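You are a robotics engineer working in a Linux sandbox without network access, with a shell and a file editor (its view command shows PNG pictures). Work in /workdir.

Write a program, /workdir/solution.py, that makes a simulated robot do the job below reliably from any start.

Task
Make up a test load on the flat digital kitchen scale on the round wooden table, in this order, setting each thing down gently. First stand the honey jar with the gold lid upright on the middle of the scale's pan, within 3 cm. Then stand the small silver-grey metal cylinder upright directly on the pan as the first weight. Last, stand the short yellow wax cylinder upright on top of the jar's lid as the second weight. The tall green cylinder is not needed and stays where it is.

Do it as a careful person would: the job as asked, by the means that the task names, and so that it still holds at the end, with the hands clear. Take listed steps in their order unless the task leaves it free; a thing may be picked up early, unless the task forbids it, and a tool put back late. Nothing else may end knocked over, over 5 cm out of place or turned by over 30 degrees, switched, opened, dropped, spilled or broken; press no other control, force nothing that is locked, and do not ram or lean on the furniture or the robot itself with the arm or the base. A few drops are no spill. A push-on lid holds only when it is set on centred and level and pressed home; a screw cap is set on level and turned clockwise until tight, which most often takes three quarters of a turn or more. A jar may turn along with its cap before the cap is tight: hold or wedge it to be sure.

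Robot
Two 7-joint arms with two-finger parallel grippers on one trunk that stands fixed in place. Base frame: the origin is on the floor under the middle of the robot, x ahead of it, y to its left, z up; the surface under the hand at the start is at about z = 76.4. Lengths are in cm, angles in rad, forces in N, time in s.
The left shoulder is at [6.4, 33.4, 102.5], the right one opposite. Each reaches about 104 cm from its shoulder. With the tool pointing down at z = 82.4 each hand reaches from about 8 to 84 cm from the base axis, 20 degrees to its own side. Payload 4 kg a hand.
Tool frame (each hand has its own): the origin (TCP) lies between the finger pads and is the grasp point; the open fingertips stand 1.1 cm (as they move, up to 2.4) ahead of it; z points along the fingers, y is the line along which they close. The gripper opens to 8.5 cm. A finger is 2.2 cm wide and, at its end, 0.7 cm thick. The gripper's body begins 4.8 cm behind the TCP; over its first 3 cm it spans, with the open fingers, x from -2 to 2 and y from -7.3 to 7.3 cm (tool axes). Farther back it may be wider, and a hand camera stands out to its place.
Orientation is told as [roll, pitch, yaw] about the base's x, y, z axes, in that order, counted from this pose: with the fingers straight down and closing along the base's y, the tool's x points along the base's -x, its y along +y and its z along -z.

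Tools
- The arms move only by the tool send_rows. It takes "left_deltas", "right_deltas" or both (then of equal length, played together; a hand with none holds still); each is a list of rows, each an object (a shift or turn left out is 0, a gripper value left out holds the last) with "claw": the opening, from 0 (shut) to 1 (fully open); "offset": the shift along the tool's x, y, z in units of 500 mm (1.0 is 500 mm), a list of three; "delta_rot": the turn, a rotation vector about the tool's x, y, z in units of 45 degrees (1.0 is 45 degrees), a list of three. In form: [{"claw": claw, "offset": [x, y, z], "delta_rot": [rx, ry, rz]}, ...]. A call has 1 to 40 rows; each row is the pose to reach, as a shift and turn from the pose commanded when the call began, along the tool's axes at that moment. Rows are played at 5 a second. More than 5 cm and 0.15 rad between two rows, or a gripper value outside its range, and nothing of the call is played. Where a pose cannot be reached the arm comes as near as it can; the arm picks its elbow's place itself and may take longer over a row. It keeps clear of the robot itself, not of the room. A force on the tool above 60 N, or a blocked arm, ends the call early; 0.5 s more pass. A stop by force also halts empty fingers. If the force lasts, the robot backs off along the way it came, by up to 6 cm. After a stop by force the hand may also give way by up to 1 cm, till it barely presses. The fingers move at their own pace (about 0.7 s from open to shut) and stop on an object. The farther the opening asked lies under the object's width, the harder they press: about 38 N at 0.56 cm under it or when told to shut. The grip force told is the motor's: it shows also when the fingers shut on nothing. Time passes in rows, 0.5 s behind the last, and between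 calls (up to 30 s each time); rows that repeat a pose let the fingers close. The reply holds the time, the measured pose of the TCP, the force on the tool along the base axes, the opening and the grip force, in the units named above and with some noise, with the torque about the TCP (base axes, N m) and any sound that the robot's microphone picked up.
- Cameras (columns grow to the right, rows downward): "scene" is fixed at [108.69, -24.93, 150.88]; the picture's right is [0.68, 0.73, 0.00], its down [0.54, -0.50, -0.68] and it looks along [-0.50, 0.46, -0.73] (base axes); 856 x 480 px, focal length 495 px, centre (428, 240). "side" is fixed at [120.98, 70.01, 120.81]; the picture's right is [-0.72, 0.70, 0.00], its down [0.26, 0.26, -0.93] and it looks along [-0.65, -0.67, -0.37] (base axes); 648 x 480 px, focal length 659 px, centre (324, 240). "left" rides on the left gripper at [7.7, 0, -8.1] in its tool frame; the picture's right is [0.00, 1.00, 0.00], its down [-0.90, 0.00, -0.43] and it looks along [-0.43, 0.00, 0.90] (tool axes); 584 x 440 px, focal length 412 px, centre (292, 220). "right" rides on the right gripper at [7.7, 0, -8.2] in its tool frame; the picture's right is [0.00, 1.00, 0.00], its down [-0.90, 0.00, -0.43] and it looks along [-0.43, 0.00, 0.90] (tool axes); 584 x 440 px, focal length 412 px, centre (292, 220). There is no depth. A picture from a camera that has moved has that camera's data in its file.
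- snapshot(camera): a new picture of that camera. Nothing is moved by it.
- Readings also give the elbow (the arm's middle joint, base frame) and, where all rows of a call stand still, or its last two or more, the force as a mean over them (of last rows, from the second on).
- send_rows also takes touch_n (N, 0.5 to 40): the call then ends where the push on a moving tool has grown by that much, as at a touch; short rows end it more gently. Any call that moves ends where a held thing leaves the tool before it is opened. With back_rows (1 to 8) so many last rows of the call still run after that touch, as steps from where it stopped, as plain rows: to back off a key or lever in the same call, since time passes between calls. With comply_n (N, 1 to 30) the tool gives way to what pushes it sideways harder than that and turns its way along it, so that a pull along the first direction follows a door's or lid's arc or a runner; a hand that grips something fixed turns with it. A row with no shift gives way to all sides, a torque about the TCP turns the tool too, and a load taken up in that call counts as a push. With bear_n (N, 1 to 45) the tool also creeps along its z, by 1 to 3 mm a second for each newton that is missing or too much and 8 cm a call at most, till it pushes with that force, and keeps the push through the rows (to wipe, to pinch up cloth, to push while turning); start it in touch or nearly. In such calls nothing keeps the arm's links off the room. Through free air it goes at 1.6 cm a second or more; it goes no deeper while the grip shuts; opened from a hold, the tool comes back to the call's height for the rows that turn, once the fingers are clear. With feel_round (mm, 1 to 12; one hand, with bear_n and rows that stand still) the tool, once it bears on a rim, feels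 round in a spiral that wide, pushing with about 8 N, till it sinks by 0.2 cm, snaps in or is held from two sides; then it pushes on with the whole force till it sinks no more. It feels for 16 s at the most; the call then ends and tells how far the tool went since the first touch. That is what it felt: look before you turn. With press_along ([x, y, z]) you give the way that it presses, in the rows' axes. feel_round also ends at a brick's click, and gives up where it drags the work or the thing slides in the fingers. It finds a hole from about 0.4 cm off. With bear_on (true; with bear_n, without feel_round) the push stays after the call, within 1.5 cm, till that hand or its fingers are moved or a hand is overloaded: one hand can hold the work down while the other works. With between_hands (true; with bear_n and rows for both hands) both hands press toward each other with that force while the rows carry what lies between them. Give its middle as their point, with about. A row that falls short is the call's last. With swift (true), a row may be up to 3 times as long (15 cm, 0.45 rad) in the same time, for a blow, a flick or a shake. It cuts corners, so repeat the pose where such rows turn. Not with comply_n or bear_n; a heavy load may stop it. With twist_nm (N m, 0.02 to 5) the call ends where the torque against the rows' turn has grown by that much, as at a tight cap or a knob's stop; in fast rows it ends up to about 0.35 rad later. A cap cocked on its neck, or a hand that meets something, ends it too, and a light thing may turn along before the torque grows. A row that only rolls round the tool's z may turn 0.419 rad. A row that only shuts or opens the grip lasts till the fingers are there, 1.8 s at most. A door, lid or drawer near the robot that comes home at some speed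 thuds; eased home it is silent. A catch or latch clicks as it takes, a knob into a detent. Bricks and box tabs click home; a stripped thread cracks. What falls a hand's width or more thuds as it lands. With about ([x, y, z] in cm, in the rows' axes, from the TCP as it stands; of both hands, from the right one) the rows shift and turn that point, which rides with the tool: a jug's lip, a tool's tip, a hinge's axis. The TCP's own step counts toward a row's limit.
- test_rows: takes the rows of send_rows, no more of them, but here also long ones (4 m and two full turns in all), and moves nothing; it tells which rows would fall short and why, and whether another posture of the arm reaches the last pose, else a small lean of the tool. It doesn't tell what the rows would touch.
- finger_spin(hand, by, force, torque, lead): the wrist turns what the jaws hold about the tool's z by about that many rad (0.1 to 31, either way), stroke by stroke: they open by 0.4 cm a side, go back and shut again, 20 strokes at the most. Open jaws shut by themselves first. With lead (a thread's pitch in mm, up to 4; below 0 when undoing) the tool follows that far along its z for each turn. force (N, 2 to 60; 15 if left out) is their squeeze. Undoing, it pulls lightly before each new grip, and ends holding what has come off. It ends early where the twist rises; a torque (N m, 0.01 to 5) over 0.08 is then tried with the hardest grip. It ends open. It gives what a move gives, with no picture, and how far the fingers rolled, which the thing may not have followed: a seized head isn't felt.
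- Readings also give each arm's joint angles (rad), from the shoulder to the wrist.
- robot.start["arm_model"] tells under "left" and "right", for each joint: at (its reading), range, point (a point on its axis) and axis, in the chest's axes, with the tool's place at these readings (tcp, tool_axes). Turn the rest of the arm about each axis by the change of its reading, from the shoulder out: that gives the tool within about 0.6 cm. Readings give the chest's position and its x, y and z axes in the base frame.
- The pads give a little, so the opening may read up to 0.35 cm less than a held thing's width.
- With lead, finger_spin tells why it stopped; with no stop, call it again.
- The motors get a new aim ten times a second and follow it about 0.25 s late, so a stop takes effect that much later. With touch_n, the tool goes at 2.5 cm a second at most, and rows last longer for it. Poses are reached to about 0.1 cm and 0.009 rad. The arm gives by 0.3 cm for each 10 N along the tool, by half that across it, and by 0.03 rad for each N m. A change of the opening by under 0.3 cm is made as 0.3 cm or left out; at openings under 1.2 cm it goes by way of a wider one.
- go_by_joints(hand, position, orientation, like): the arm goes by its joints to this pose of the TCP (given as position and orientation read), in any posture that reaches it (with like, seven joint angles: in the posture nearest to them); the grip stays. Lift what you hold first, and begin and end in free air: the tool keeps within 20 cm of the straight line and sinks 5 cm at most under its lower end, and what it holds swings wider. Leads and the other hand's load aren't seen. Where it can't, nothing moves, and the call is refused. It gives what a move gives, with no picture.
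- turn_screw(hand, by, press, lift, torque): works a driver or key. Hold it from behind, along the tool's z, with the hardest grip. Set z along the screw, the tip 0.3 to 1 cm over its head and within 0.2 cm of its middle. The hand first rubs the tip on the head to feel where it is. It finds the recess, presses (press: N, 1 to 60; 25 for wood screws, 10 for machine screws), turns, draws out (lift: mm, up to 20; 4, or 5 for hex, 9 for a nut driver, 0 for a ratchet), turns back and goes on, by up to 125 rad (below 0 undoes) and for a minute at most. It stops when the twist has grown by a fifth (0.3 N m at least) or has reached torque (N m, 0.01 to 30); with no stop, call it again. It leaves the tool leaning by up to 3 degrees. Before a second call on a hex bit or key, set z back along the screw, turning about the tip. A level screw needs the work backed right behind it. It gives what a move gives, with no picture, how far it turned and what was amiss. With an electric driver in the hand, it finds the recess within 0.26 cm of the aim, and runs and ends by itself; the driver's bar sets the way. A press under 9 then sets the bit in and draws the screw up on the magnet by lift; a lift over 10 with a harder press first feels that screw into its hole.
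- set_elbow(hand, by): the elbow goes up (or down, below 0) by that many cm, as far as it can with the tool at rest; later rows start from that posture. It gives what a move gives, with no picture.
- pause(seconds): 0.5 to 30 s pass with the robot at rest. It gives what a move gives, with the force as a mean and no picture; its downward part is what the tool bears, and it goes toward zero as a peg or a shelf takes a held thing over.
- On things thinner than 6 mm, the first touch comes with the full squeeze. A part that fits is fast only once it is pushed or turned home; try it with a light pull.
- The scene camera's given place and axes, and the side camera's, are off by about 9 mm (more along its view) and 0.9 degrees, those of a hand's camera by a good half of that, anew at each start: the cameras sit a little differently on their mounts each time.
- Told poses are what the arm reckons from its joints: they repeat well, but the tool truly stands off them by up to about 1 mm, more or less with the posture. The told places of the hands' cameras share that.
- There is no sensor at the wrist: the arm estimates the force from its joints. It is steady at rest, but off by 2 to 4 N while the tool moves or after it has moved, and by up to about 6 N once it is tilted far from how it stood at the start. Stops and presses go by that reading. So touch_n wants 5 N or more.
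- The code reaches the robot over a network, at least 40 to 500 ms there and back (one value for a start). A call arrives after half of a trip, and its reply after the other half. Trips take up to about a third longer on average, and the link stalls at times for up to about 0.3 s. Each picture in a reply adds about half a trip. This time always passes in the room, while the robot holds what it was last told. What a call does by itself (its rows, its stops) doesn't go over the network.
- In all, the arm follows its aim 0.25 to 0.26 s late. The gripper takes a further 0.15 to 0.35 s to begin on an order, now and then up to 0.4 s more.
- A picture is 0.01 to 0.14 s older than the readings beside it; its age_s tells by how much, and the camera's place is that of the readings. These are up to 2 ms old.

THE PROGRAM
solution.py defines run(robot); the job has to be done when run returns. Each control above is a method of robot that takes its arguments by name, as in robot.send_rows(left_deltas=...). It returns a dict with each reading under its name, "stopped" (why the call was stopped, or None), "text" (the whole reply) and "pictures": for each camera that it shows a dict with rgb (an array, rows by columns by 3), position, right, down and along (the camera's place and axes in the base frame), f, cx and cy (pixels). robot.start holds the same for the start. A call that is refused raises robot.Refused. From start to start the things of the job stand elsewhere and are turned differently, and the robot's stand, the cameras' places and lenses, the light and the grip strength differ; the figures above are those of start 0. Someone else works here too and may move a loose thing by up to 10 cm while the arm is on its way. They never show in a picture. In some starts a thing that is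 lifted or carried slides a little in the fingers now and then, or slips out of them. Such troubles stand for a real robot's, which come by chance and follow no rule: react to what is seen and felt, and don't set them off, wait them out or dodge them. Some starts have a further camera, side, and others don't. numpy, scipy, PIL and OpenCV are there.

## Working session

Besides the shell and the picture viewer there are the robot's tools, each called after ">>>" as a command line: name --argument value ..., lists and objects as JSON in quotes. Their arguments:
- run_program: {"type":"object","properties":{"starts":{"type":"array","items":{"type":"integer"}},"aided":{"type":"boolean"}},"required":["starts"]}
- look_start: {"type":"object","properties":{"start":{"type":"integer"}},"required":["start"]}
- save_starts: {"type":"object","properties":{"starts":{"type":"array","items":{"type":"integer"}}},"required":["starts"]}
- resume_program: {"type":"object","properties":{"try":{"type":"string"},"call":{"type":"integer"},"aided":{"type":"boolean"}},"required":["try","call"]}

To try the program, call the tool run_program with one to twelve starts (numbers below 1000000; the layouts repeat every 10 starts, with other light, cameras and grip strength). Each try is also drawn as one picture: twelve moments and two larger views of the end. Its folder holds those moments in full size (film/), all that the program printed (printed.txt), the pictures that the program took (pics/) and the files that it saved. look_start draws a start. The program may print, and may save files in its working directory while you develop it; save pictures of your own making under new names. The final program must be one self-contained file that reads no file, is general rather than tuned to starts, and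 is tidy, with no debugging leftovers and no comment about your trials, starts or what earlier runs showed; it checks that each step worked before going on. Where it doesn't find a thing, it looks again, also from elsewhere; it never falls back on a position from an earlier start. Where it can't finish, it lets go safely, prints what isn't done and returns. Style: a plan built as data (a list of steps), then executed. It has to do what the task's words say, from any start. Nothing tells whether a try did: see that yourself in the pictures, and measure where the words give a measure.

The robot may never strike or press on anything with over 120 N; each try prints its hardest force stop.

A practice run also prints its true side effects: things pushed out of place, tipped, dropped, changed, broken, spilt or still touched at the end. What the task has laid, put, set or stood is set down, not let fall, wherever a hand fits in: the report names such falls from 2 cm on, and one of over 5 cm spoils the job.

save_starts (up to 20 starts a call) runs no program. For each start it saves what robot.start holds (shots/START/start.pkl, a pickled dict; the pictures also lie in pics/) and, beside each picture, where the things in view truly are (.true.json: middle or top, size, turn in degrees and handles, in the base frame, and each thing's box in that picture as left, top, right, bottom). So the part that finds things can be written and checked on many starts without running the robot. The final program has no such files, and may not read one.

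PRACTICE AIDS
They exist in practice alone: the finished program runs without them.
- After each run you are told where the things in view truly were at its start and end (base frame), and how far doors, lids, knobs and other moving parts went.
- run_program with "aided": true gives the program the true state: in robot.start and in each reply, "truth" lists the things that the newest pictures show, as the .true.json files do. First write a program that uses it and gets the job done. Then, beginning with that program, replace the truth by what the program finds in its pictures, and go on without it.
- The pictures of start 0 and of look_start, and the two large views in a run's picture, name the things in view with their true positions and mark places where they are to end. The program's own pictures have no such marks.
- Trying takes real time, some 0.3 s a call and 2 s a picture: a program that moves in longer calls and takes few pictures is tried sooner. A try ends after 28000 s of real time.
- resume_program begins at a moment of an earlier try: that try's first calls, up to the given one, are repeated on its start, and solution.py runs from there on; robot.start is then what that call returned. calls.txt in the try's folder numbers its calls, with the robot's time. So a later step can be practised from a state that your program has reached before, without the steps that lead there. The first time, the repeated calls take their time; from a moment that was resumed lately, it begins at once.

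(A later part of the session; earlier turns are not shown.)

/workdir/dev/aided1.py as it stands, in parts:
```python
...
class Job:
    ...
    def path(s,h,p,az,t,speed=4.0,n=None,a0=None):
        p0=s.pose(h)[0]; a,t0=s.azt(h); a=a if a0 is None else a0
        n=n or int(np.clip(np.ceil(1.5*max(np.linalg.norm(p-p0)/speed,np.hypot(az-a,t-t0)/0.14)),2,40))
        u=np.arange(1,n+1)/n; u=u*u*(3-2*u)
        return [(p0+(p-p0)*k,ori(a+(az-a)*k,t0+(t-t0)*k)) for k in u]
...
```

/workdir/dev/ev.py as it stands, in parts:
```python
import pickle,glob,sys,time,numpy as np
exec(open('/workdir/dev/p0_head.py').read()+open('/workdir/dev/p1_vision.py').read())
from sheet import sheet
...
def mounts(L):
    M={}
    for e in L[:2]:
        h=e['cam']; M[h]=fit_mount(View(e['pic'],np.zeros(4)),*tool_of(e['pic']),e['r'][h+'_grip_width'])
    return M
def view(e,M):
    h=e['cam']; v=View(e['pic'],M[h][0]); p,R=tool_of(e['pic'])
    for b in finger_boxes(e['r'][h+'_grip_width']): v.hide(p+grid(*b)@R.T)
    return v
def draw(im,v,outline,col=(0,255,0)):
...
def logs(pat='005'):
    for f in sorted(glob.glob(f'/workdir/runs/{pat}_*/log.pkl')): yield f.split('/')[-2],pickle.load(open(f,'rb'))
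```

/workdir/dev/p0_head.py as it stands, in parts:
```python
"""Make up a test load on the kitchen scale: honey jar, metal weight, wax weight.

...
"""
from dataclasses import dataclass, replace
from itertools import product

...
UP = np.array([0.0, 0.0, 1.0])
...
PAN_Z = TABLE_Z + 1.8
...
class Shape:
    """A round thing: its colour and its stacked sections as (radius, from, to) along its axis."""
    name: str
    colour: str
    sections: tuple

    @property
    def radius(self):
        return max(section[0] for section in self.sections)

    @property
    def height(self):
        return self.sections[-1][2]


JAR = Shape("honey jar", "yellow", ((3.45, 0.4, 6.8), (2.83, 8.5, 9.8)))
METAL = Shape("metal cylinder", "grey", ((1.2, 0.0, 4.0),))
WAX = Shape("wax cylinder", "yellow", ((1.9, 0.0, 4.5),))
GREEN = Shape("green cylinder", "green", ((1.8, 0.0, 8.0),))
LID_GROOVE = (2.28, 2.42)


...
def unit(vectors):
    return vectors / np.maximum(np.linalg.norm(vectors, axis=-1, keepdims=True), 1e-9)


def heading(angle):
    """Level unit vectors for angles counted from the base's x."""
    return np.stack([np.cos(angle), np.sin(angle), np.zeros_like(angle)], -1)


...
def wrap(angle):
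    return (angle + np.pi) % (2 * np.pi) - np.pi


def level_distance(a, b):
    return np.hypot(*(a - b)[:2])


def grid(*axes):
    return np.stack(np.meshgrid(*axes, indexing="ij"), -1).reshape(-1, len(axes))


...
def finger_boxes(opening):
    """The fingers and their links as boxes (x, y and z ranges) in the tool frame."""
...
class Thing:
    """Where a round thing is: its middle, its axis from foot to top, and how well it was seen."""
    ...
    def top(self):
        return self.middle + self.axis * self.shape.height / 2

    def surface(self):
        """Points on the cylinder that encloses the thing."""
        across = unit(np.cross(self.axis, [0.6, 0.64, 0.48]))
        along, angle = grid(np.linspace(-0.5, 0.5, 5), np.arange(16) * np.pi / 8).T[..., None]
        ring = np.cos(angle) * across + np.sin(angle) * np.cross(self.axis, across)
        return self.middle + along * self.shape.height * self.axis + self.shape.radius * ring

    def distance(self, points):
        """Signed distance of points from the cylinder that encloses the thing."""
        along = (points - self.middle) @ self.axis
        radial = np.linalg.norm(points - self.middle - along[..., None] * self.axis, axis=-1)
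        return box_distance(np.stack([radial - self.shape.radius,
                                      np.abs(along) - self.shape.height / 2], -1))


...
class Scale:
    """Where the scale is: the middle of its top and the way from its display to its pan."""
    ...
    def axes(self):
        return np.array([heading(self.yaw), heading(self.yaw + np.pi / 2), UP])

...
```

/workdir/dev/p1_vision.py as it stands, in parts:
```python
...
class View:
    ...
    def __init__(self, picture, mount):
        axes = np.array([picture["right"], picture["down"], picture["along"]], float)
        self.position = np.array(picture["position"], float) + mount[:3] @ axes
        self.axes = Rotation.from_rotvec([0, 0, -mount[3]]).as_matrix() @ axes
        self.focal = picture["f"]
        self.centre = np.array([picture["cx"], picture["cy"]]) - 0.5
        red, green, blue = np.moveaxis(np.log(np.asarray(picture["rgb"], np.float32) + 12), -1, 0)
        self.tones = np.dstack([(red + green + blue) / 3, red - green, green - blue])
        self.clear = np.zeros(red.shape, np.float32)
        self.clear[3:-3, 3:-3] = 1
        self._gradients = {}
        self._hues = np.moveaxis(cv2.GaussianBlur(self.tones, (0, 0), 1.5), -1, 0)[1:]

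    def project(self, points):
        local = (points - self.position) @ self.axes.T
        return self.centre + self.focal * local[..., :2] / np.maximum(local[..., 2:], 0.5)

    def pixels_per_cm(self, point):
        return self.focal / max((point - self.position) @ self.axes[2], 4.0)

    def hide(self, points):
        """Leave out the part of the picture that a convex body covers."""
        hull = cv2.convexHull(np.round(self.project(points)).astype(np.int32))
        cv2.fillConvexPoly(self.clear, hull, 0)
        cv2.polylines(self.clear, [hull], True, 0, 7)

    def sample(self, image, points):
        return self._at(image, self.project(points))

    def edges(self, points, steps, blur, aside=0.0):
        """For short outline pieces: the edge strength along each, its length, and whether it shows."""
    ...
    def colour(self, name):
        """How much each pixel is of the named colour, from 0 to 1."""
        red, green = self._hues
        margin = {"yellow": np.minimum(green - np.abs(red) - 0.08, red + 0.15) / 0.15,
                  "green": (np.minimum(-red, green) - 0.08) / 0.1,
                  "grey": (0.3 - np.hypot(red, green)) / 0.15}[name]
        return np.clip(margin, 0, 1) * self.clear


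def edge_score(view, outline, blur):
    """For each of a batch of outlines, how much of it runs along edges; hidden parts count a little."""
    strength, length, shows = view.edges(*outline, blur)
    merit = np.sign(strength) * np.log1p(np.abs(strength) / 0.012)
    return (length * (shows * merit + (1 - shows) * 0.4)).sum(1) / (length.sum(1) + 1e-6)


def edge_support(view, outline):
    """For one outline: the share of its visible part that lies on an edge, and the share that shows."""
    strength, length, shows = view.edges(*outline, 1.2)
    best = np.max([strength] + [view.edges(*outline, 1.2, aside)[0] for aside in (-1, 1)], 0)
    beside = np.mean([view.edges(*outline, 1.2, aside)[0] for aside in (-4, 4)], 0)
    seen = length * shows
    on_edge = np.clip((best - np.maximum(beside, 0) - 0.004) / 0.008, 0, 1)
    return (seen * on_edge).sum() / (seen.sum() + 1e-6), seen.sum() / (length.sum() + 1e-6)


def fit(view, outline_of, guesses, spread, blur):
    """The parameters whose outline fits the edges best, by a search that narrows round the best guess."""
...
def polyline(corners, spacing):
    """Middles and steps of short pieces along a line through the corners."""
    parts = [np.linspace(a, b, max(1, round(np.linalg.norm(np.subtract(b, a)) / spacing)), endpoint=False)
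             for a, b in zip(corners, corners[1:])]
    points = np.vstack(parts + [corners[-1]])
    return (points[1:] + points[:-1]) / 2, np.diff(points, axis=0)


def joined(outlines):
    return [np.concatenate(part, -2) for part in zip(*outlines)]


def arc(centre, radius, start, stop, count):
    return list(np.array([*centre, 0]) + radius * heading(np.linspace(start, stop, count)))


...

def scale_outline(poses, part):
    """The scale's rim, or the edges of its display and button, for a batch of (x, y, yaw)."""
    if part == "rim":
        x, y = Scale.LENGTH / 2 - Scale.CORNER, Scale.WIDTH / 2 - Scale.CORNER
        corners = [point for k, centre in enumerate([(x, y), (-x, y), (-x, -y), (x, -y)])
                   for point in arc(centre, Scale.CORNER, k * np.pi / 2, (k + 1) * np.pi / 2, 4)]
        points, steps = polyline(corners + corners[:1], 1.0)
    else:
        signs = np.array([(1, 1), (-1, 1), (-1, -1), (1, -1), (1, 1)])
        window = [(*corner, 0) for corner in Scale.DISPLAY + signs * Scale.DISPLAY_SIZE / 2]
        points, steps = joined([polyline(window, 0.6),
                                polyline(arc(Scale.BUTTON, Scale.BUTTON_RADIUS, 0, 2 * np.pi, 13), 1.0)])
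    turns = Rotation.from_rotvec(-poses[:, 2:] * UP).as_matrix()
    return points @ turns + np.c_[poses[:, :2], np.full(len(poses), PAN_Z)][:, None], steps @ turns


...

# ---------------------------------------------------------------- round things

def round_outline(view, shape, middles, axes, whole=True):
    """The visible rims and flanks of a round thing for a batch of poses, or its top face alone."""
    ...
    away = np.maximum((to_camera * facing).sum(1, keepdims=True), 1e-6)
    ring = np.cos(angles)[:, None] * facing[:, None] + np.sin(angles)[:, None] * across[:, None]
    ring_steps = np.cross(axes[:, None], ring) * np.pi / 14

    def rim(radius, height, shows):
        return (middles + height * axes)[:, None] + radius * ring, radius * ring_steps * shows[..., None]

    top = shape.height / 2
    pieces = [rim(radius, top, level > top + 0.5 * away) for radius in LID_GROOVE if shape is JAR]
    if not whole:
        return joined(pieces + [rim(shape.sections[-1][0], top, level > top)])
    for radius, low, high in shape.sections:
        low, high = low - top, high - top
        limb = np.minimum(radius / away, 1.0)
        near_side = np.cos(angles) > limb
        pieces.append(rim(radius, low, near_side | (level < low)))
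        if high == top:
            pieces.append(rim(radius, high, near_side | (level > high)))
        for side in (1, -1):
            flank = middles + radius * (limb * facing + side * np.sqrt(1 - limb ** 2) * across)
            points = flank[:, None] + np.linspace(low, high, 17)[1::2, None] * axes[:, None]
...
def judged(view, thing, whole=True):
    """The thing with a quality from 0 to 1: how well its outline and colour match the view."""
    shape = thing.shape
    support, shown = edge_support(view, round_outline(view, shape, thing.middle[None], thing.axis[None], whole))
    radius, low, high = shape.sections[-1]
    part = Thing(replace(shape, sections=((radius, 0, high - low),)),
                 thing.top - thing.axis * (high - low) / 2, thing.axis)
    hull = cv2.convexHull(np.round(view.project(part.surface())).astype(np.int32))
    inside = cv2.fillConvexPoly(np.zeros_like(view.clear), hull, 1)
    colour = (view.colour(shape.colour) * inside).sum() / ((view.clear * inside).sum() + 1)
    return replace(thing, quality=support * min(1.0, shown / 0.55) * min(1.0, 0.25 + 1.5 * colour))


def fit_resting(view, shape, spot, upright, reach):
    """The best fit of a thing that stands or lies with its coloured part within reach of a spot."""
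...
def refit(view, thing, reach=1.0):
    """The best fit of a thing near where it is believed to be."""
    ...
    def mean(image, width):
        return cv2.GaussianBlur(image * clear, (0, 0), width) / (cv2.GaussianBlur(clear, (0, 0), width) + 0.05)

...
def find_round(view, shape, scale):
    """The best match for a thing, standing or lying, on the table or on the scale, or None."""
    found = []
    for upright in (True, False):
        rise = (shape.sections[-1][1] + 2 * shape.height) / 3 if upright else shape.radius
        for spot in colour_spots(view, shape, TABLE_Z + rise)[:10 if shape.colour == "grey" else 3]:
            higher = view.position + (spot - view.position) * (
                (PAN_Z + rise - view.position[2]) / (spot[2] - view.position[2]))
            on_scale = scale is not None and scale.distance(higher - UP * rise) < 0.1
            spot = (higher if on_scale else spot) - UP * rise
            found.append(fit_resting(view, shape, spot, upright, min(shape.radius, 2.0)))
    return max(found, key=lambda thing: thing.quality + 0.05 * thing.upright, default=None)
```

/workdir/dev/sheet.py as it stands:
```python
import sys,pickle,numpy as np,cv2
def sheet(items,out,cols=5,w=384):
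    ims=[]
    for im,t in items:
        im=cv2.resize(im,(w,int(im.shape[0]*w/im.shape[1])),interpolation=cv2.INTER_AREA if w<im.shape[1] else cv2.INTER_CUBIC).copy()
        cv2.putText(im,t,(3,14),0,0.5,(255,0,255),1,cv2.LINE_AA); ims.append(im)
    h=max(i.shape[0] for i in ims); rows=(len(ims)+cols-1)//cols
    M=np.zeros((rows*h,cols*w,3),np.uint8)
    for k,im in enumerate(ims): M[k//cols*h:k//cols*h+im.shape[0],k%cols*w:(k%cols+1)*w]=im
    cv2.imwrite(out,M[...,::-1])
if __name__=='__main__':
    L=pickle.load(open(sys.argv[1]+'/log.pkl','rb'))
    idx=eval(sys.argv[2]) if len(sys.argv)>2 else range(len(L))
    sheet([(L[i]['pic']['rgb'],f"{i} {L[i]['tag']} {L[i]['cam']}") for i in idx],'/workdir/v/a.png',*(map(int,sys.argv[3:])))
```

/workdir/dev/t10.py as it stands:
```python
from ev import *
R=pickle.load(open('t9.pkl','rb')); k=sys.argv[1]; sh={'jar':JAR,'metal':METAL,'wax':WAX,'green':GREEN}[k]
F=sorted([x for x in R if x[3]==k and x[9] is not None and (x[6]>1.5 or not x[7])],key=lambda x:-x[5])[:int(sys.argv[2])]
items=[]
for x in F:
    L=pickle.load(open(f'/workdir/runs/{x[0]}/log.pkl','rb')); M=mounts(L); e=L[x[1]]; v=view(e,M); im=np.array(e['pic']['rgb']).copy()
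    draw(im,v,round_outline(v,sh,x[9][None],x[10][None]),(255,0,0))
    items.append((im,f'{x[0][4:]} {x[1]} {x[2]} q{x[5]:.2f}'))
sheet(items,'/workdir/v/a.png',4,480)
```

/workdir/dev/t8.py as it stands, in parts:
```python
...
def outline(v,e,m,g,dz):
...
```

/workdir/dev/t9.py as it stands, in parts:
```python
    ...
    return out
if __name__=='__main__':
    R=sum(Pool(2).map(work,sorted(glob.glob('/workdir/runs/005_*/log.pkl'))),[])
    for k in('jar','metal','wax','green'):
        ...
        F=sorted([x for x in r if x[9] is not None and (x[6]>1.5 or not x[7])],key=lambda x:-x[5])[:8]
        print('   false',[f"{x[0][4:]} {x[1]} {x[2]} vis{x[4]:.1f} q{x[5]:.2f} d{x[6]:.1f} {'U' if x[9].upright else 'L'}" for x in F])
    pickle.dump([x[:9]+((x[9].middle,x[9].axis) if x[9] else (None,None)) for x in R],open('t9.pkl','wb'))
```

View /workdir/v/a.png

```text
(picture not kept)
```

```bash
cd /workdir; python3 - <<'E'
import sys; sys.path.insert(0,'dev')
from ev import *
items=[]
for s in (3,9):
    L=pickle.load(open(f'/workdir/runs/005_start{s}/log.pkl','rb'))
    for i,e in enumerate(L):
        if e['tag'].split()[0] in('down','carry','lower','back'): items.append((e['pic']['rgb'],f"s{s} {i} {e['tag']}"))
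sheet(items,'v/a.png',6,320)
E
```

```text
(no output)
```

View /workdir/v/a.png

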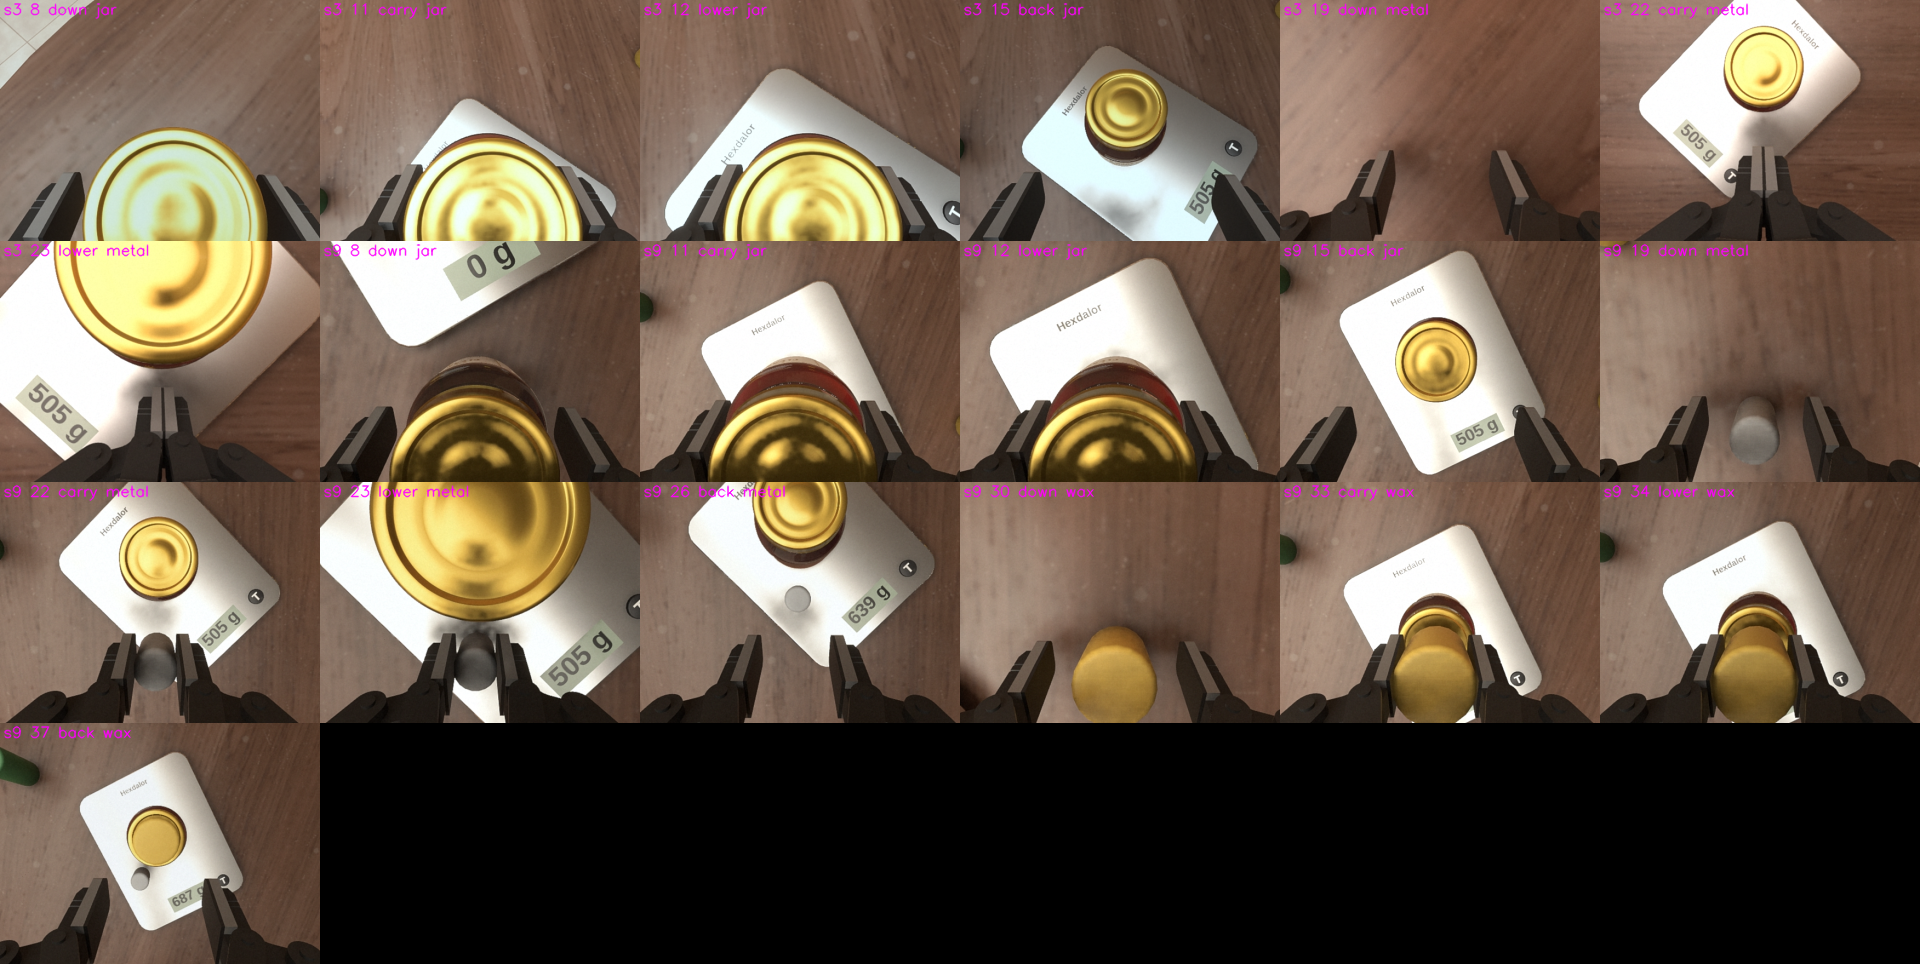

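```bash
cd /workdir/dev; cp p1_vision.py p1_old.py; python3 - <<'E'
import re
s=open('p0_head.py').read()
s=s.replace("from dataclasses import dataclass, replace\n","from copy import copy\nfrom dataclasses import dataclass, replace\n")
s=s.replace('''        """Points on the cylinder that encloses the thing."""
        across = unit(np.cross(self.axis, [0.6, 0.64, 0.48]))
        along, angle = grid(np.linspace(-0.5, 0.5, 5), np.arange(16) * np.pi / 8).T[..., None]
        ring = np.cos(angle) * across + np.sin(angle) * np.cross(self.axis, across)
        return self.middle + along * self.shape.height * self.axis + self.shape.radius * ring
''','''        """Points in rings round the thing; the last ring is the rim of its top."""
        across = unit(np.cross(self.axis, [0.6, 0.64, 0.48]))
        angles = np.arange(16)[:, None] * np.pi / 8
        ring = np.cos(angles) * across + np.sin(angles) * np.cross(self.axis, across)
        return np.vstack([self.foot + height * self.axis + radius * ring
                          for radius, low, high in self.shape.sections for height in np.linspace(low, high, 4)])
''')
s=s.replace('''    def distance(self, points):
        local = (points - self.middle) @ self.axes.T
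''','''    def controls(self):
        """The corners of the strip that holds the display and the button."""
        return self.middle + grid((-10.0, -7.2), (-6.6, 3.2), [0.0]) @ self.axes

    def surface(self):
        return self.middle + grid(*np.outer([self.LENGTH, self.WIDTH], np.linspace(-0.5, 0.5, 6)), [0.0]) @ self.axes

    def distance(self, points):
        local = (points - self.middle) @ self.axes.T
''')
open('p0_head.py','w').write(s)
s=open('p1_vision.py').read()
s=s.replace('''    def hide(self, points):
        """Leave out the part of the picture that a convex body covers."""
        hull = cv2.convexHull(np.round(self.project(points)).astype(np.int32))
        cv2.fillConvexPoly(self.clear, hull, 0)
        cv2.polylines(self.clear, [hull], True, 0, 7)
''','''    def hull(self, points):
        return cv2.convexHull(np.round(self.project(points)).astype(np.int32))

    def without(self, bodies):
        """The view less the parts that convex bodies, each given by its points, cover."""
        view = copy(self)
        view.clear = self.clear.copy()
        for hull in map(self.hull, bodies):
            cv2.fillConvexPoly(view.clear, hull, 0)
            cv2.polylines(view.clear, [hull], True, 0, 7)
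        return view

    def shows(self, points):
        """The share of the points that are in the clear part of the picture."""
        return self.sample(self.clear, points[None]).mean()
''')
s=s.replace('''    hull = cv2.convexHull(np.round(view.project(part.surface())).astype(np.int32))
    inside = cv2.fillConvexPoly(np.zeros_like(view.clear), hull, 1)
''','''    inside = cv2.fillConvexPoly(np.zeros_like(view.clear), view.hull(part.surface()), 1)
''')
open('p1_vision.py','w').write(s)
s=open('ev.py').read()
s=s.replace('''    for b in finger_boxes(e['r'][h+'_grip_width']): v.hide(p+grid(*b)@R.T)
    return v''','''    return v.without([p+grid(*b)@R.T for b in finger_boxes(e['r'][h+'_grip_width'])])''')
open('ev.py','w').write(s)
E
cat > t11.py <<'E'
# jar: groove or not, far and near
from ev import *
import ev
res={}
for n,L in logs():
    M=mounts(L)
    for i,e in enumerate(L):
        if e['cam'] not in M or e['tag'].split()[0] not in('survey','over','hover','up','down','back') and e['tag']!='lower metal': continue
        t=e['known'].get('honey jar') or e['known'].get('jar')
        if t is None or 'wax' in e['tag'] and e['tag'].split()[0] in('up','back'): continue
        v=view(e,M); th=Thing(JAR,np.array(t['centre']),UP)
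        if v.shows(th.surface()[-16:])<0.5: continue
        for g in ((2.28,2.42),()):
            ev.LID_GROOVE=g
            f=refit(v,replace(th,middle=th.middle+[.5,-.4,0]))
            ev.LID_GROOVE=()
            sup=edge_support(v,round_outline(v,JAR,f.middle[None],f.axis[None],False))[0]
            res.setdefault((e['tag'].split()[0],len(g)),[]).append((level_distance(f.middle,th.middle),f.quality,sup,judged(v,f,False).quality))
for k,r in sorted(res.items()):
    r=np.array(r); print(k,len(r),'err',np.percentile(r[:,0],[50,90,100]).round(2),'q',np.percentile(r[:,1],[0,10,50]).round(2),'rim sup',np.percentile(r[:,2],[0,10,50]).round(2),'rim q',np.percentile(r[:,3],[0,10,50]).round(2))
E
python3 t11.py; python3 - <<'E'
import pickle
L=pickle.load(open('/workdir/runs/005_start3/log.pkl','rb'))
for i in (9,10,11,12,14): print(L[i]['tag'],L[i]['known']['jar'])
E
```

```text
('back', 0) 18 err [0.18 0.29 0.43] q [0.61 0.75 0.91] rim sup [0.61 0.75 0.93] rim q [0.61 0.75 0.91]
('back', 2) 18 err [0.18 0.48 0.84] q [0.55 0.65 0.76] rim sup [0.54 0.57 0.78] rim q [0.54 0.57 0.78]
('down', 0) 4 err [0.17 0.22 0.23] q [0.67 0.73 0.89] rim sup [0.93 0.93 0.94] rim q [0.67 0.73 0.89]
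('down', 2) 4 err [0.13 0.17 0.18] q [0.61 0.62 0.72] rim sup [0.63 0.64 0.76] rim q [0.62 0.62 0.65]
('hover', 0) 12 err [0.11 0.18 0.19] q [0.76 0.8  1.  ] rim sup [0.78 0.98 1.  ] rim q [0.76 0.8  1.  ]
('hover', 2) 12 err [0.13 0.19 0.21] q [0.7  0.74 0.97] rim sup [0.68 0.84 1.  ] rim q [0.68 0.77 1.  ]
('lower', 0) 7 err [0.19 0.26 0.32] q [0.48 0.53 0.64] rim sup [0.48 0.53 0.67] rim q [0.48 0.53 0.64]
('lower', 2) 7 err [0.17 0.2  0.22] q [0.47 0.5  0.54] rim sup [0.45 0.52 0.64] rim q [0.39 0.49 0.64]
('over', 0) 17 err [0.17 0.33 0.4 ] q [0.56 0.76 1.  ] rim sup [1. 1. 1.] rim q [0.56 0.76 1.  ]
('over', 2) 17 err [0.28 0.43 0.49] q [0.41 0.63 0.73] rim sup [0.56 0.59 0.82] rim q [0.53 0.58 0.78]
('survey', 0) 16 err [0.26 0.39 0.56] q [0.41 0.6  0.92] rim sup [1. 1. 1.] rim q [0.41 0.6  0.92]
('survey', 2) 16 err [0.31 0.72 0.84] q [0.29 0.4  0.55] rim sup [0.43 0.51 0.79] rim q [0.33 0.42 0.63]
('up', 0) 20 err [0.35 0.51 0.76] q [0.74 0.82 0.86] rim sup [0.74 0.82 0.86] rim q [0.74 0.82 0.86]
('up', 2) 20 err [0.29 0.45 0.55] q [0.71 0.72 0.79] rim sup [0.59 0.67 0.77] rim q [0.59 0.67 0.77]
grip jar {'name': 'honey jar', 'centre': [94.1, 27.4, 81.2], 'size': [7.0, 7.0, 9.6], 'yaw': -109.0, 'tilt': 0, 'foot_top_z': [76.4, 86.0]}
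lift jar {'name': 'honey jar', 'centre': [94.1, 27.4, 91.7], 'size': [7.0, 7.0, 9.6], 'yaw': -109.0, 'tilt': 0, 'foot_top_z': [86.9, 96.5]}
carry jar {'name': 'honey jar', 'centre': [74.8, -0.1, 92.1], 'size': [7.0, 7.0, 9.6], 'yaw': -160.0, 'tilt': 5, 'foot_top_z': [86.9, 97.3]}
lower jar {'name': 'honey jar', 'centre': [74.7, 0.1, 84.7], 'size': [7.0, 7.0, 9.6], 'yaw': -161.0, 'tilt': 5, 'foot_top_z': [79.5, 89.8]}
open jar {'name': 'honey jar', 'centre': [74.8, 0.0, 83.0], 'size': [7.0, 7.0, 9.6], 'yaw': -160.0, 'tilt': 0, 'foot_top_z': [78.2, 87.8]}
```

```bash
cd /workdir/dev; python3 - <<'E'
s=open('p0_head.py').read()
s=s.replace('LID_GROOVE = (2.28, 2.42)\n','').replace('JAR = Shape("honey jar", "yellow"','JAR = Shape("honey jar", "gold"')
open('p0_head.py','w').write(s)
s=open('p1_vision.py').read()
s=s.replace('''    pieces = [rim(radius, top, level > top + 0.5 * away) for radius in LID_GROOVE if shape is JAR]
    if not whole:
        return joined(pieces + [rim(shape.sections[-1][0], top, level > top)])
''','''    if not whole:
        return rim(shape.sections[-1][0], top, level > top)
    pieces = []
''')
s=s.replace('''        self._hues = np.moveaxis(cv2.GaussianBlur(self.tones, (0, 0), 1.5), -1, 0)[1:]
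''','''        self._smooth = np.moveaxis(cv2.GaussianBlur(self.tones, (0, 0), 1.5), -1, 0)
''')
s=s.replace('''        red, green = self._hues
        margin = {"yellow": np.minimum(green - np.abs(red) - 0.08, red + 0.15) / 0.15,
''','''        light, red, green = self._smooth
        yellow = np.minimum(green - np.abs(red) - 0.08, red + 0.15) / 0.15
        glare = np.minimum(light - 5.3, green - np.maximum(red, 0) - 0.02) / 0.06
        margin = {"yellow": yellow,
                  "gold": np.maximum(yellow, glare),
''')
s=s.replace('''def edge_support(view, outline):
    """For one outline: the share of its visible part that lies on an edge, and the share that shows."""
    strength, length, shows = view.edges(*outline, 1.2)
    best = np.max([strength] + [view.edges(*outline, 1.2, aside)[0] for aside in (-1, 1)], 0)
    beside = np.mean([view.edges(*outline, 1.2, aside)[0] for aside in (-4, 4)], 0)
''','''def edge_support(view, outline):
    """For one outline: the share of its visible part that lies on an edge, and the share that shows."""
    slack = np.clip(round(0.07 * view.pixels_per_cm(outline[0][0].mean(0))), 1, 4)
    strength, length, shows = view.edges(*outline, 1.2 * slack)
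    best = np.max([strength] + [view.edges(*outline, 1.2 * slack, side * slack)[0] for side in (-1, 1)], 0)
    beside = np.mean([view.edges(*outline, 1.2 * slack, side * slack)[0] for side in (-4, 4)], 0)
''')
open('p1_vision.py','w').write(s)
E
cat > t11.py <<'E'
from ev import *
import ev,p_util
res={}
for n,L in logs():
    M=mounts(L)
    for i,e in enumerate(L):
        if e['cam'] not in M or e['tag'].split()[0] not in('survey','over','hover','up','down','back') and e['tag']!='lower metal': continue
        t=e['known'].get('jar')
        if t is None or 'wax' in e['tag'] and e['tag'].split()[0] in('up','back'): continue
        v=view(e,M); th=Thing(JAR,np.array(t['centre'])+[0,0,.1],UP)
        if v.shows(th.surface()[-16:])<0.5: continue
        for g in ((2.83,9.8),(2.9,9.7),(2.95,9.6),(3.0,9.5)):
            J=ev.JAR=Shape("honey jar", "gold", ((3.45, 0.4, 6.8), (g[0], 8.5, g[1])))
            th=Thing(J,np.array([*t['centre'][:2],t['foot_top_z'][0]+g[1]/2]),UP)
            f=refit(v,replace(th,middle=th.middle+[.5,-.4,0]))
            sup=edge_support(v,round_outline(v,J,f.middle[None],f.axis[None],False))[0]
            res.setdefault((e['tag'].split()[0],g),[]).append((level_distance(f.middle,th.middle),f.quality,sup))
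for k,r in sorted(res.items()):
    r=np.array(r); print(k,len(r),'err',np.percentile(r[:,0],[50,90,100]).round(2),'q',np.percentile(r[:,1],[0,10,50]).round(2),'rim sup',np.percentile(r[:,2],[0,10,50]).round(2))
E
sed -i 's/import ev,p_util/import ev/' t11.py; python3 t11.py
```

```text
('back', (2.83, 9.8)) 18 err [0.18 0.34 0.42] q [0.57 0.65 0.83] rim sup [0.63 0.65 0.83]
('back', (2.9, 9.7)) 18 err [0.14 0.26 0.36] q [0.77 0.93 1.  ] rim sup [0.8  0.93 1.  ]
('back', (2.95, 9.6)) 18 err [0.13 0.23 0.31] q [0.77 0.98 1.  ] rim sup [0.8  0.98 1.  ]
('back', (3.0, 9.5)) 18 err [0.13 0.26 0.36] q [0.76 1.   1.  ] rim sup [0.92 1.   1.  ]
('down', (2.83, 9.8)) 3 err [0.14 0.2  0.21] q [0.8 0.8 0.8] rim sup [0.86 0.86 0.86]
('down', (2.9, 9.7)) 3 err [0.17 0.24 0.26] q [0.79 0.8  0.86] rim sup [0.86 0.87 0.93]
('down', (2.95, 9.6)) 3 err [0.24 0.29 0.3 ] q [0.81 0.82 0.86] rim sup [0.93 0.93 0.93]
('down', (3.0, 9.5)) 3 err [0.34 0.37 0.37] q [0.86 0.86 0.86] rim sup [0.93 0.93 0.93]
('hover', (2.83, 9.8)) 12 err [0.11 0.18 0.19] q [0.92 0.93 0.99] rim sup [0.92 0.93 0.99]
('hover', (2.9, 9.7)) 12 err [0.1  0.18 0.19] q [1. 1. 1.] rim sup [1. 1. 1.]
('hover', (2.95, 9.6)) 12 err [0.1  0.19 0.23] q [0.96 1.   1.  ] rim sup [0.96 1.   1.  ]
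('hover', (3.0, 9.5)) 12 err [0.11 0.18 0.21] q [0.84 0.98 1.  ] rim sup [0.84 0.98 1.  ]
('lower', (2.83, 9.8)) 7 err [0.17 0.2  0.2 ] q [0.72 0.82 0.95] rim sup [0.73 0.83 1.  ]
('lower', (2.9, 9.7)) 7 err [0.15 0.17 0.2 ] q [0.72 0.85 1.  ] rim sup [0.73 0.89 1.  ]
('lower', (2.95, 9.6)) 7 err [0.12 0.17 0.2 ] q [0.72 0.85 1.  ] rim sup [0.73 0.86 1.  ]
('lower', (3.0, 9.5)) 7 err [0.1  0.17 0.2 ] q [0.72 0.83 0.95] rim sup [0.73 0.84 1.  ]
('over', (2.83, 9.8)) 17 err [0.16 0.33 0.35] q [0.83 1.   1.  ] rim sup [1. 1. 1.]
('over', (2.9, 9.7)) 17 err [0.18 0.36 0.43] q [0.87 0.9  1.  ] rim sup [0.87 0.9  1.  ]
('over', (2.95, 9.6)) 17 err [0.17 0.46 1.68] q [0.57 0.69 0.89] rim sup [0.57 0.69 0.89]
('over', (3.0, 9.5)) 17 err [0.16 0.44 1.88] q [0.48 0.66 0.87] rim sup [0.48 0.66 0.87]
('survey', (2.83, 9.8)) 16 err [0.26 0.42 0.53] q [0.82 0.99 1.  ] rim sup [1. 1. 1.]
('survey', (2.9, 9.7)) 16 err [0.25 0.36 0.56] q [0.82 0.92 1.  ] rim sup [0.87 1.   1.  ]
('survey', (2.95, 9.6)) 16 err [0.26 0.33 0.6 ] q [0.78 0.86 1.  ] rim sup [0.84 0.89 1.  ]
('survey', (3.0, 9.5)) 16 err [0.28 0.41 0.64] q [0.6  0.67 0.84] rim sup [0.6  0.72 0.84]
('up', (2.83, 9.8)) 20 err [0.37 0.52 0.77] q [0.72 0.79 0.87] rim sup [0.72 0.79 0.87]
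('up', (2.9, 9.7)) 20 err [0.36 0.52 0.79] q [0.82 0.82 0.88] rim sup [0.82 0.82 0.88]
('up', (2.95, 9.6)) 20 err [0.27 0.43 0.78] q [0.68 0.71 0.83] rim sup [0.68 0.71 0.83]
('up', (3.0, 9.5)) 20 err [0.28 0.7  0.75] q [0.7  0.75 0.82] rim sup [0.7  0.75 0.82]
```

```bash
cd /workdir/dev; sed -i 's/(2.83, 8.5, 9.8)/(2.9, 8.5, 9.7)/' p0_head.py; python3 - <<'E'
s=open('p1_vision.py').read()
a=s.index('def scale_outline'); b=s.index('# ---------------------------------------------------------------- round things')
s=s[:a]+'''def scale_outline(poses, parts=("rim", "controls")):
    """The scale's rim and the edges of its display and button, for a batch of (x, y, yaw)."""
    x, y = Scale.LENGTH / 2 - Scale.CORNER, Scale.WIDTH / 2 - Scale.CORNER
    rim = [point for k, centre in enumerate([(x, y), (-x, y), (-x, -y), (x, -y)])
           for point in arc(centre, Scale.CORNER, k * np.pi / 2, (k + 1) * np.pi / 2, 4)]
    signs = np.array([(1, 1), (-1, 1), (-1, -1), (1, -1), (1, 1)])
    window = [(*corner, 0) for corner in Scale.DISPLAY + signs * Scale.DISPLAY_SIZE / 2]
    button = arc(Scale.BUTTON, Scale.BUTTON_RADIUS, 0, 2 * np.pi, 13)
    lines = {"rim": [(rim + rim[:1], 1.0)], "controls": [(window, 0.6), (button, 1.0)]}
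    points, steps = joined([polyline(*line) for part in parts for line in lines[part]])
    turns = Rotation.from_rotvec(-poses[:, 2:] * UP).as_matrix()
    return points @ turns + np.c_[poses[:, :2], np.full(len(poses), PAN_Z)][:, None], steps @ turns


def fit_scale(view, guess, least_shown):
    """The best fit of the scale near a guess (x, y, yaw), with a quality from 0 to 1."""
    blur = round(0.2 * view.pixels_per_cm(np.array([*guess[:2], PAN_Z])), 1)
    guesses = guess + grid(*np.outer([0.4, 0.4, 0.03], np.arange(-2, 3)))
    pose = fit(view, scale_outline, guesses, np.array([0.25, 0.25, 0.02]), blur)
    support, shown = edge_support(view, scale_outline(pose[None]))
    return Scale(np.array([*pose[:2], PAN_Z]), wrap(pose[2]), support * min(1.0, shown / least_shown))


def find_scale(view):
    """The best match for the scale anywhere in a view; its display has to tell its way round."""
    places = grid(*[np.arange(-40, 41, 1.0) + centre for centre in view.position[:2]], [PAN_Z])
    places = places[view.sample(view.clear, places[None])[0] > 0] * [1, 1, 0]
    blur = round(0.45 * view.pixels_per_cm(view.position * [1, 1, 0] + UP * PAN_Z), 1)
    leads = []
    for yaw in np.radians(np.arange(0, 180, 6)):
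        points, steps = scale_outline(np.array([[0, 0, yaw]]), ["rim"])
        scores = edge_score(view, (points[:, ::2] + places[:, None], steps[:, ::2]), blur)
        leads.append((scores.max(), *places[scores.argmax(), :2], yaw))
    found = []
    for (_, x, y, yaw), half_turn in product(sorted(leads)[-3:], (0, np.pi)):
        scale = fit_scale(view, np.array([x, y, yaw + half_turn]), 0.7)
        controls, shown = edge_support(view, scale_outline(scale.pose[None], ["controls"]))
        found.append(replace(scale, quality=scale.quality * (0.5 + 0.5 * controls * min(1.0, shown / 0.6))))
    return max(found, key=lambda scale: scale.quality)


'''+s[b:]
s=s.replace('''            found.append(fit_resting(view, shape, spot, upright, min(shape.radius, 2.0)))
    return max(found,''','''            found.append(fit_resting(view, shape, spot, upright, min(shape.radius, 2.0)))
    found = [thing for thing in found if view.shows(thing.surface()) > 0.7]
    return max(found,''')
open('p1_vision.py','w').write(s)
s=open('p0_head.py').read()
s=s.replace('''    @property
    def axes(self):
        return np.array([heading(self.yaw)''','''    @property
    def pose(self):
        return np.array([*self.middle[:2], self.yaw])

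    @property
    def axes(self):
        return np.array([heading(self.yaw)''')
open('p0_head.py','w').write(s)
E
cat > t12.py <<'E'
from ev import *
from multiprocessing import Pool
KEY={JAR:'jar',METAL:'metal',WAX:'wax',GREEN:'green'}
def true_thing(sh,t):
    return Thing(sh,np.array([*t['centre'][:2],t['foot_top_z'][0]+sh.height/2]),UP)
def work(f):
    cv2.setNumThreads(1)
    n=f.split('/')[-2]; L=pickle.load(open(f,'rb')); M=mounts(L); out=[]; sout=[]
    cands=[find_scale(view(e,M)) for e in (L[0],L[1],L[4],L[5])]
    sc=max(cands,key=lambda s:s.quality); pan=np.array(L[-1]['known']['pan']['top'])
    sout.append(('find',n,[(round(c.quality,2),round(level_distance(c.pan,pan),1)) for c in cands]))
    for i,e in enumerate(L):
        if e['cam'] not in M: continue
        v=view(e,M); T={sh:true_thing(sh,e['known'].get(k) or L[-1]['known'].get(k)) for sh,k in KEY.items() if e['known'].get(k) or L[-1]['known'].get(k)}
        if e['tag'].split()[0] in('carry','lower','back','up'):
            vv=v.without([t.surface() for t in T.values()])
            shown=edge_support(vv,scale_outline(sc.pose[None]))[1]
            a=fit_scale(vv,sc.pose,0.01); w=[fit_scale(vv,sc.pose+[*(6*heading(np.array(k*1.)))[:2],0],0.01).quality for k in range(6)]
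            sout.append((e['tag'],shown,a.quality,level_distance(a.pan,pan),max(w)))
        if e['tag'].split()[0] not in('survey','over','hover','up','lost'): continue
        for sh,k in KEY.items():
            if sh not in T or T[sh].middle[2]>88: continue
            order=list(KEY); 
            vv=v.without([t.surface() for s2,t in T.items() if s2 is not sh and (s2 is JAR or e['tag']!='survey')]+[sc.controls()])
            vis=v.shows(T[sh].surface())
            t0=time.time(); th=find_round(vv,sh,sc); dt=time.time()-t0
            t=e['known'].get(k) or L[-1]['known'].get(k)
            out.append((n,i,e['tag'],k,vis,th.quality if th else 0,level_distance(th.middle,T[sh].middle) if th else 99,(th.upright==(t['tilt']<20)) if th else 0,dt,th))
    return out,sout
if __name__=='__main__':
    RR=Pool(2).map(work,sorted(glob.glob('/workdir/runs/005_*/log.pkl'))); R=sum([r[0] for r in RR],[]); S=sum([r[1] for r in RR],[])
    for s in S:
        if s[0]=='find': print(s[1],[(float(a),float(b)) for a,b in s[2]])
    for tag in sorted({s[0] for s in S}-{'find'}):
        r=np.array([s[1:] for s in S if s[0]==tag]); print(tag,len(r),'shown',np.percentile(r[:,0],[0,50]).round(2),'q',np.percentile(r[:,1],[0,50]).round(2),'err',np.percentile(r[:,2],[50,100]).round(2),'wrong q',np.percentile(r[:,3],[50,100]).round(2))
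    for k in('jar','metal','wax','green'):
        r=[x for x in R if x[3]==k]; vis=[x for x in r if x[4]>.9]; hit=[x for x in vis if x[6]<1.5 and x[7]]
        print(k,'visible',len(vis),'hit',len(hit),'q',np.percentile([x[5] for x in hit],[0,5,25,50]).round(2),'err',np.percentile([x[6] for x in hit],[50,95,100]).round(2),'t',np.mean([x[8] for x in r]).round(2))
        print('   missed',[f"{x[0][4:]} {x[1]} {x[2]} q{x[5]:.2f} d{x[6]:.1f}" for x in vis if x not in hit][:8])
        F=sorted([x for x in r if x[9] is not None and (x[6]>1.5 or not x[7])],key=lambda x:-x[5])[:8]
        print('   false',[f"{x[0][4:]} {x[1]} {x[2]} vis{x[4]:.1f} q{x[5]:.2f} d{x[6]:.1f} {'U' if x[9].upright else 'L'}" for x in F])
    pickle.dump([x[:9]+((x[9].middle,x[9].axis) if x[9] else (None,None)) for x in R],open('t9.pkl','wb'))
E
time python3 t12.py; python3 t10.py metal 8
```

```text
005_start1 [(0.85, 0.1), (1.0, 0.4), (0.18, 71.9), (0.16, 77.3)]
005_start10 [(1.0, 0.4), (0.27, 46.5), (0.35, 0.5), (0.14, 83.8)]
005_start11 [(0.68, 0.5), (1.0, 0.2), (0.21, 72.3), (0.16, 80.0)]
005_start12 [(0.96, 0.5), (0.87, 0.1), (0.25, 2.0), (0.26, 50.0)]
005_start2 [(0.96, 0.0), (0.82, 0.2), (0.17, 1.0), (0.2, 52.2)]
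005_start3 [(0.9, 0.4), (0.89, 0.2), (0.29, 1.0), (0.58, 0.5)]
005_start4 [(0.24, 52.8), (1.0, 0.3), (0.23, 81.3), (0.29, 3.9)]
005_start5 [(0.97, 0.3), (1.0, 0.4), (0.17, 69.8), (0.17, 3.2)]
005_start6 [(0.96, 0.5), (0.88, 0.3), (0.23, 2.9), (0.23, 56.7)]
005_start7 [(0.95, 0.4), (1.0, 0.3), (0.18, 73.7), (0.23, 54.8)]
005_start8 [(1.0, 0.1), (0.25, 56.3), (0.29, 3.7), (0.29, 58.7)]
005_start9 [(0.98, 0.3), (0.99, 0.3), (0.36, 0.3), (0.3, 0.7)]
back jar 12 shown [0.74 0.91] q [0.77 1.  ] err [0.13 0.37] wrong q [0.55 0.63]
back metal 8 shown [0.58 0.64] q [0.72 0.85] err [0.09 0.24] wrong q [0.41 0.59]
back wax 7 shown [0.61 0.88] q [0.98 1.  ] err [0.14 0.2 ] wrong q [0.48 0.7 ]
carry jar 12 shown [0.3  0.43] q [0.78 1.  ] err [0.21 0.35] wrong q [0.51 0.81]
carry metal 12 shown [0.59 0.64] q [0.71 1.  ] err [0.13 0.27] wrong q [0.44 0.55]
carry wax 7 shown [0.34 0.48] q [0.95 1.  ] err [0.11 0.21] wrong q [0.5 0.7]
lower jar 12 shown [0.32 0.44] q [0.78 0.99] err [0.21 0.38] wrong q [0.66 0.75]
lower metal 12 shown [0.21 0.31] q [0.87 0.94] err [0.09 0.29] wrong q [0.88 1.  ]
lower wax 7 shown [0.34 0.49] q [0.93 0.98] err [0.11 0.2 ] wrong q [0.5  0.73]
up jar 12 shown [1. 1.] q [0.98 1.  ] err [0.19 0.41] wrong q [0.44 0.58]
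up metal 8 shown [0.79 0.89] q [0.94 0.98] err [0.17 0.3 ] wrong q [0.46 0.59]
up wax 7 shown [0.94 1.  ] q [0.97 1.  ] err [0.22 0.26] wrong q [0.46 0.55]
jar visible 71 hit 64 q [0.82 0.82 0.89 1.  ] err [0.19 0.56 0.78] t 0.24
   missed ['start1 38 up wax q0.00 d99.0', 'start10 38 up wax q0.00 d99.0', 'start11 38 up wax q0.00 d99.0', 'start2 38 up wax q0.15 d7.1', 'start4 38 up wax q0.00 d99.0', 'start7 38 up wax q0.00 d99.0', 'start9 38 up wax q0.00 d99.0']
   false ['start4 17 over metal vis0.6 q0.56 d5.5 L', 'start6 5 survey vis0.0 q0.52 d24.5 U', 'start3 1 survey vis0.0 q0.45 d62.9 U', 'start1 5 survey vis0.0 q0.45 d34.8 U', 'start3 5 survey vis0.0 q0.45 d60.8 U', 'start9 1 survey vis0.7 q0.45 d1.2 L', 'start5 1 survey vis0.0 q0.44 d44.2 U', 'start12 1 survey vis0.0 q0.44 d46.6 U']
metal visible 65 hit 52 q [0.76 0.84 0.98 1.  ] err [0.19 0.46 0.55] t 0.65
   missed ['start1 27 up metal q0.70 d15.1', 'start1 38 up wax q0.62 d19.7', 'start10 27 up metal q0.45 d12.0', 'start10 38 up wax q0.55 d41.5', 'start11 27 up metal q0.72 d18.6', 'start11 38 up wax q0.64 d19.8', 'start2 27 up metal q0.45 d11.8', 'start2 38 up wax q0.40 d1.0']
   false ['start8 0 survey vis0.0 q0.93 d39.6 L', 'start12 5 survey vis0.0 q0.80 d11.8 L', 'start1 0 survey vis0.0 q0.76 d31.6 L', 'start7 0 survey vis0.0 q0.75 d29.9 L', 'start11 27 up metal vis1.0 q0.72 d18.6 L', 'start9 0 survey vis0.5 q0.70 d23.3 U', 'start5 0 survey vis0.0 q0.70 d46.9 L', 'start6 0 survey vis0.0 q0.70 d52.2 L']
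wax visible 55 hit 55 q [1. 1. 1. 1.] err [0.2  0.47 0.56] t 0.09
   missed []
   false ['start7 1 survey vis0.0 q0.43 d27.8 U', 'start8 4 survey vis0.0 q0.41 d45.9 U', 'start7 4 survey vis0.0 q0.32 d27.9 U', 'start11 4 survey vis0.0 q0.29 d16.9 U', 'start9 5 survey vis0.1 q0.28 d40.5 U', 'start7 0 survey vis0.0 q0.27 d27.8 U', 'start9 4 survey vis0.0 q0.26 d43.0 U', 'start5 4 survey vis0.0 q0.26 d34.1 U']
green visible 38 hit 38 q [1. 1. 1. 1.] err [0.23 0.43 0.5 ] t 0.08
   missed []
   false []
real	2m7.027s
user	4m3.140s
sys	0m6.914s
```

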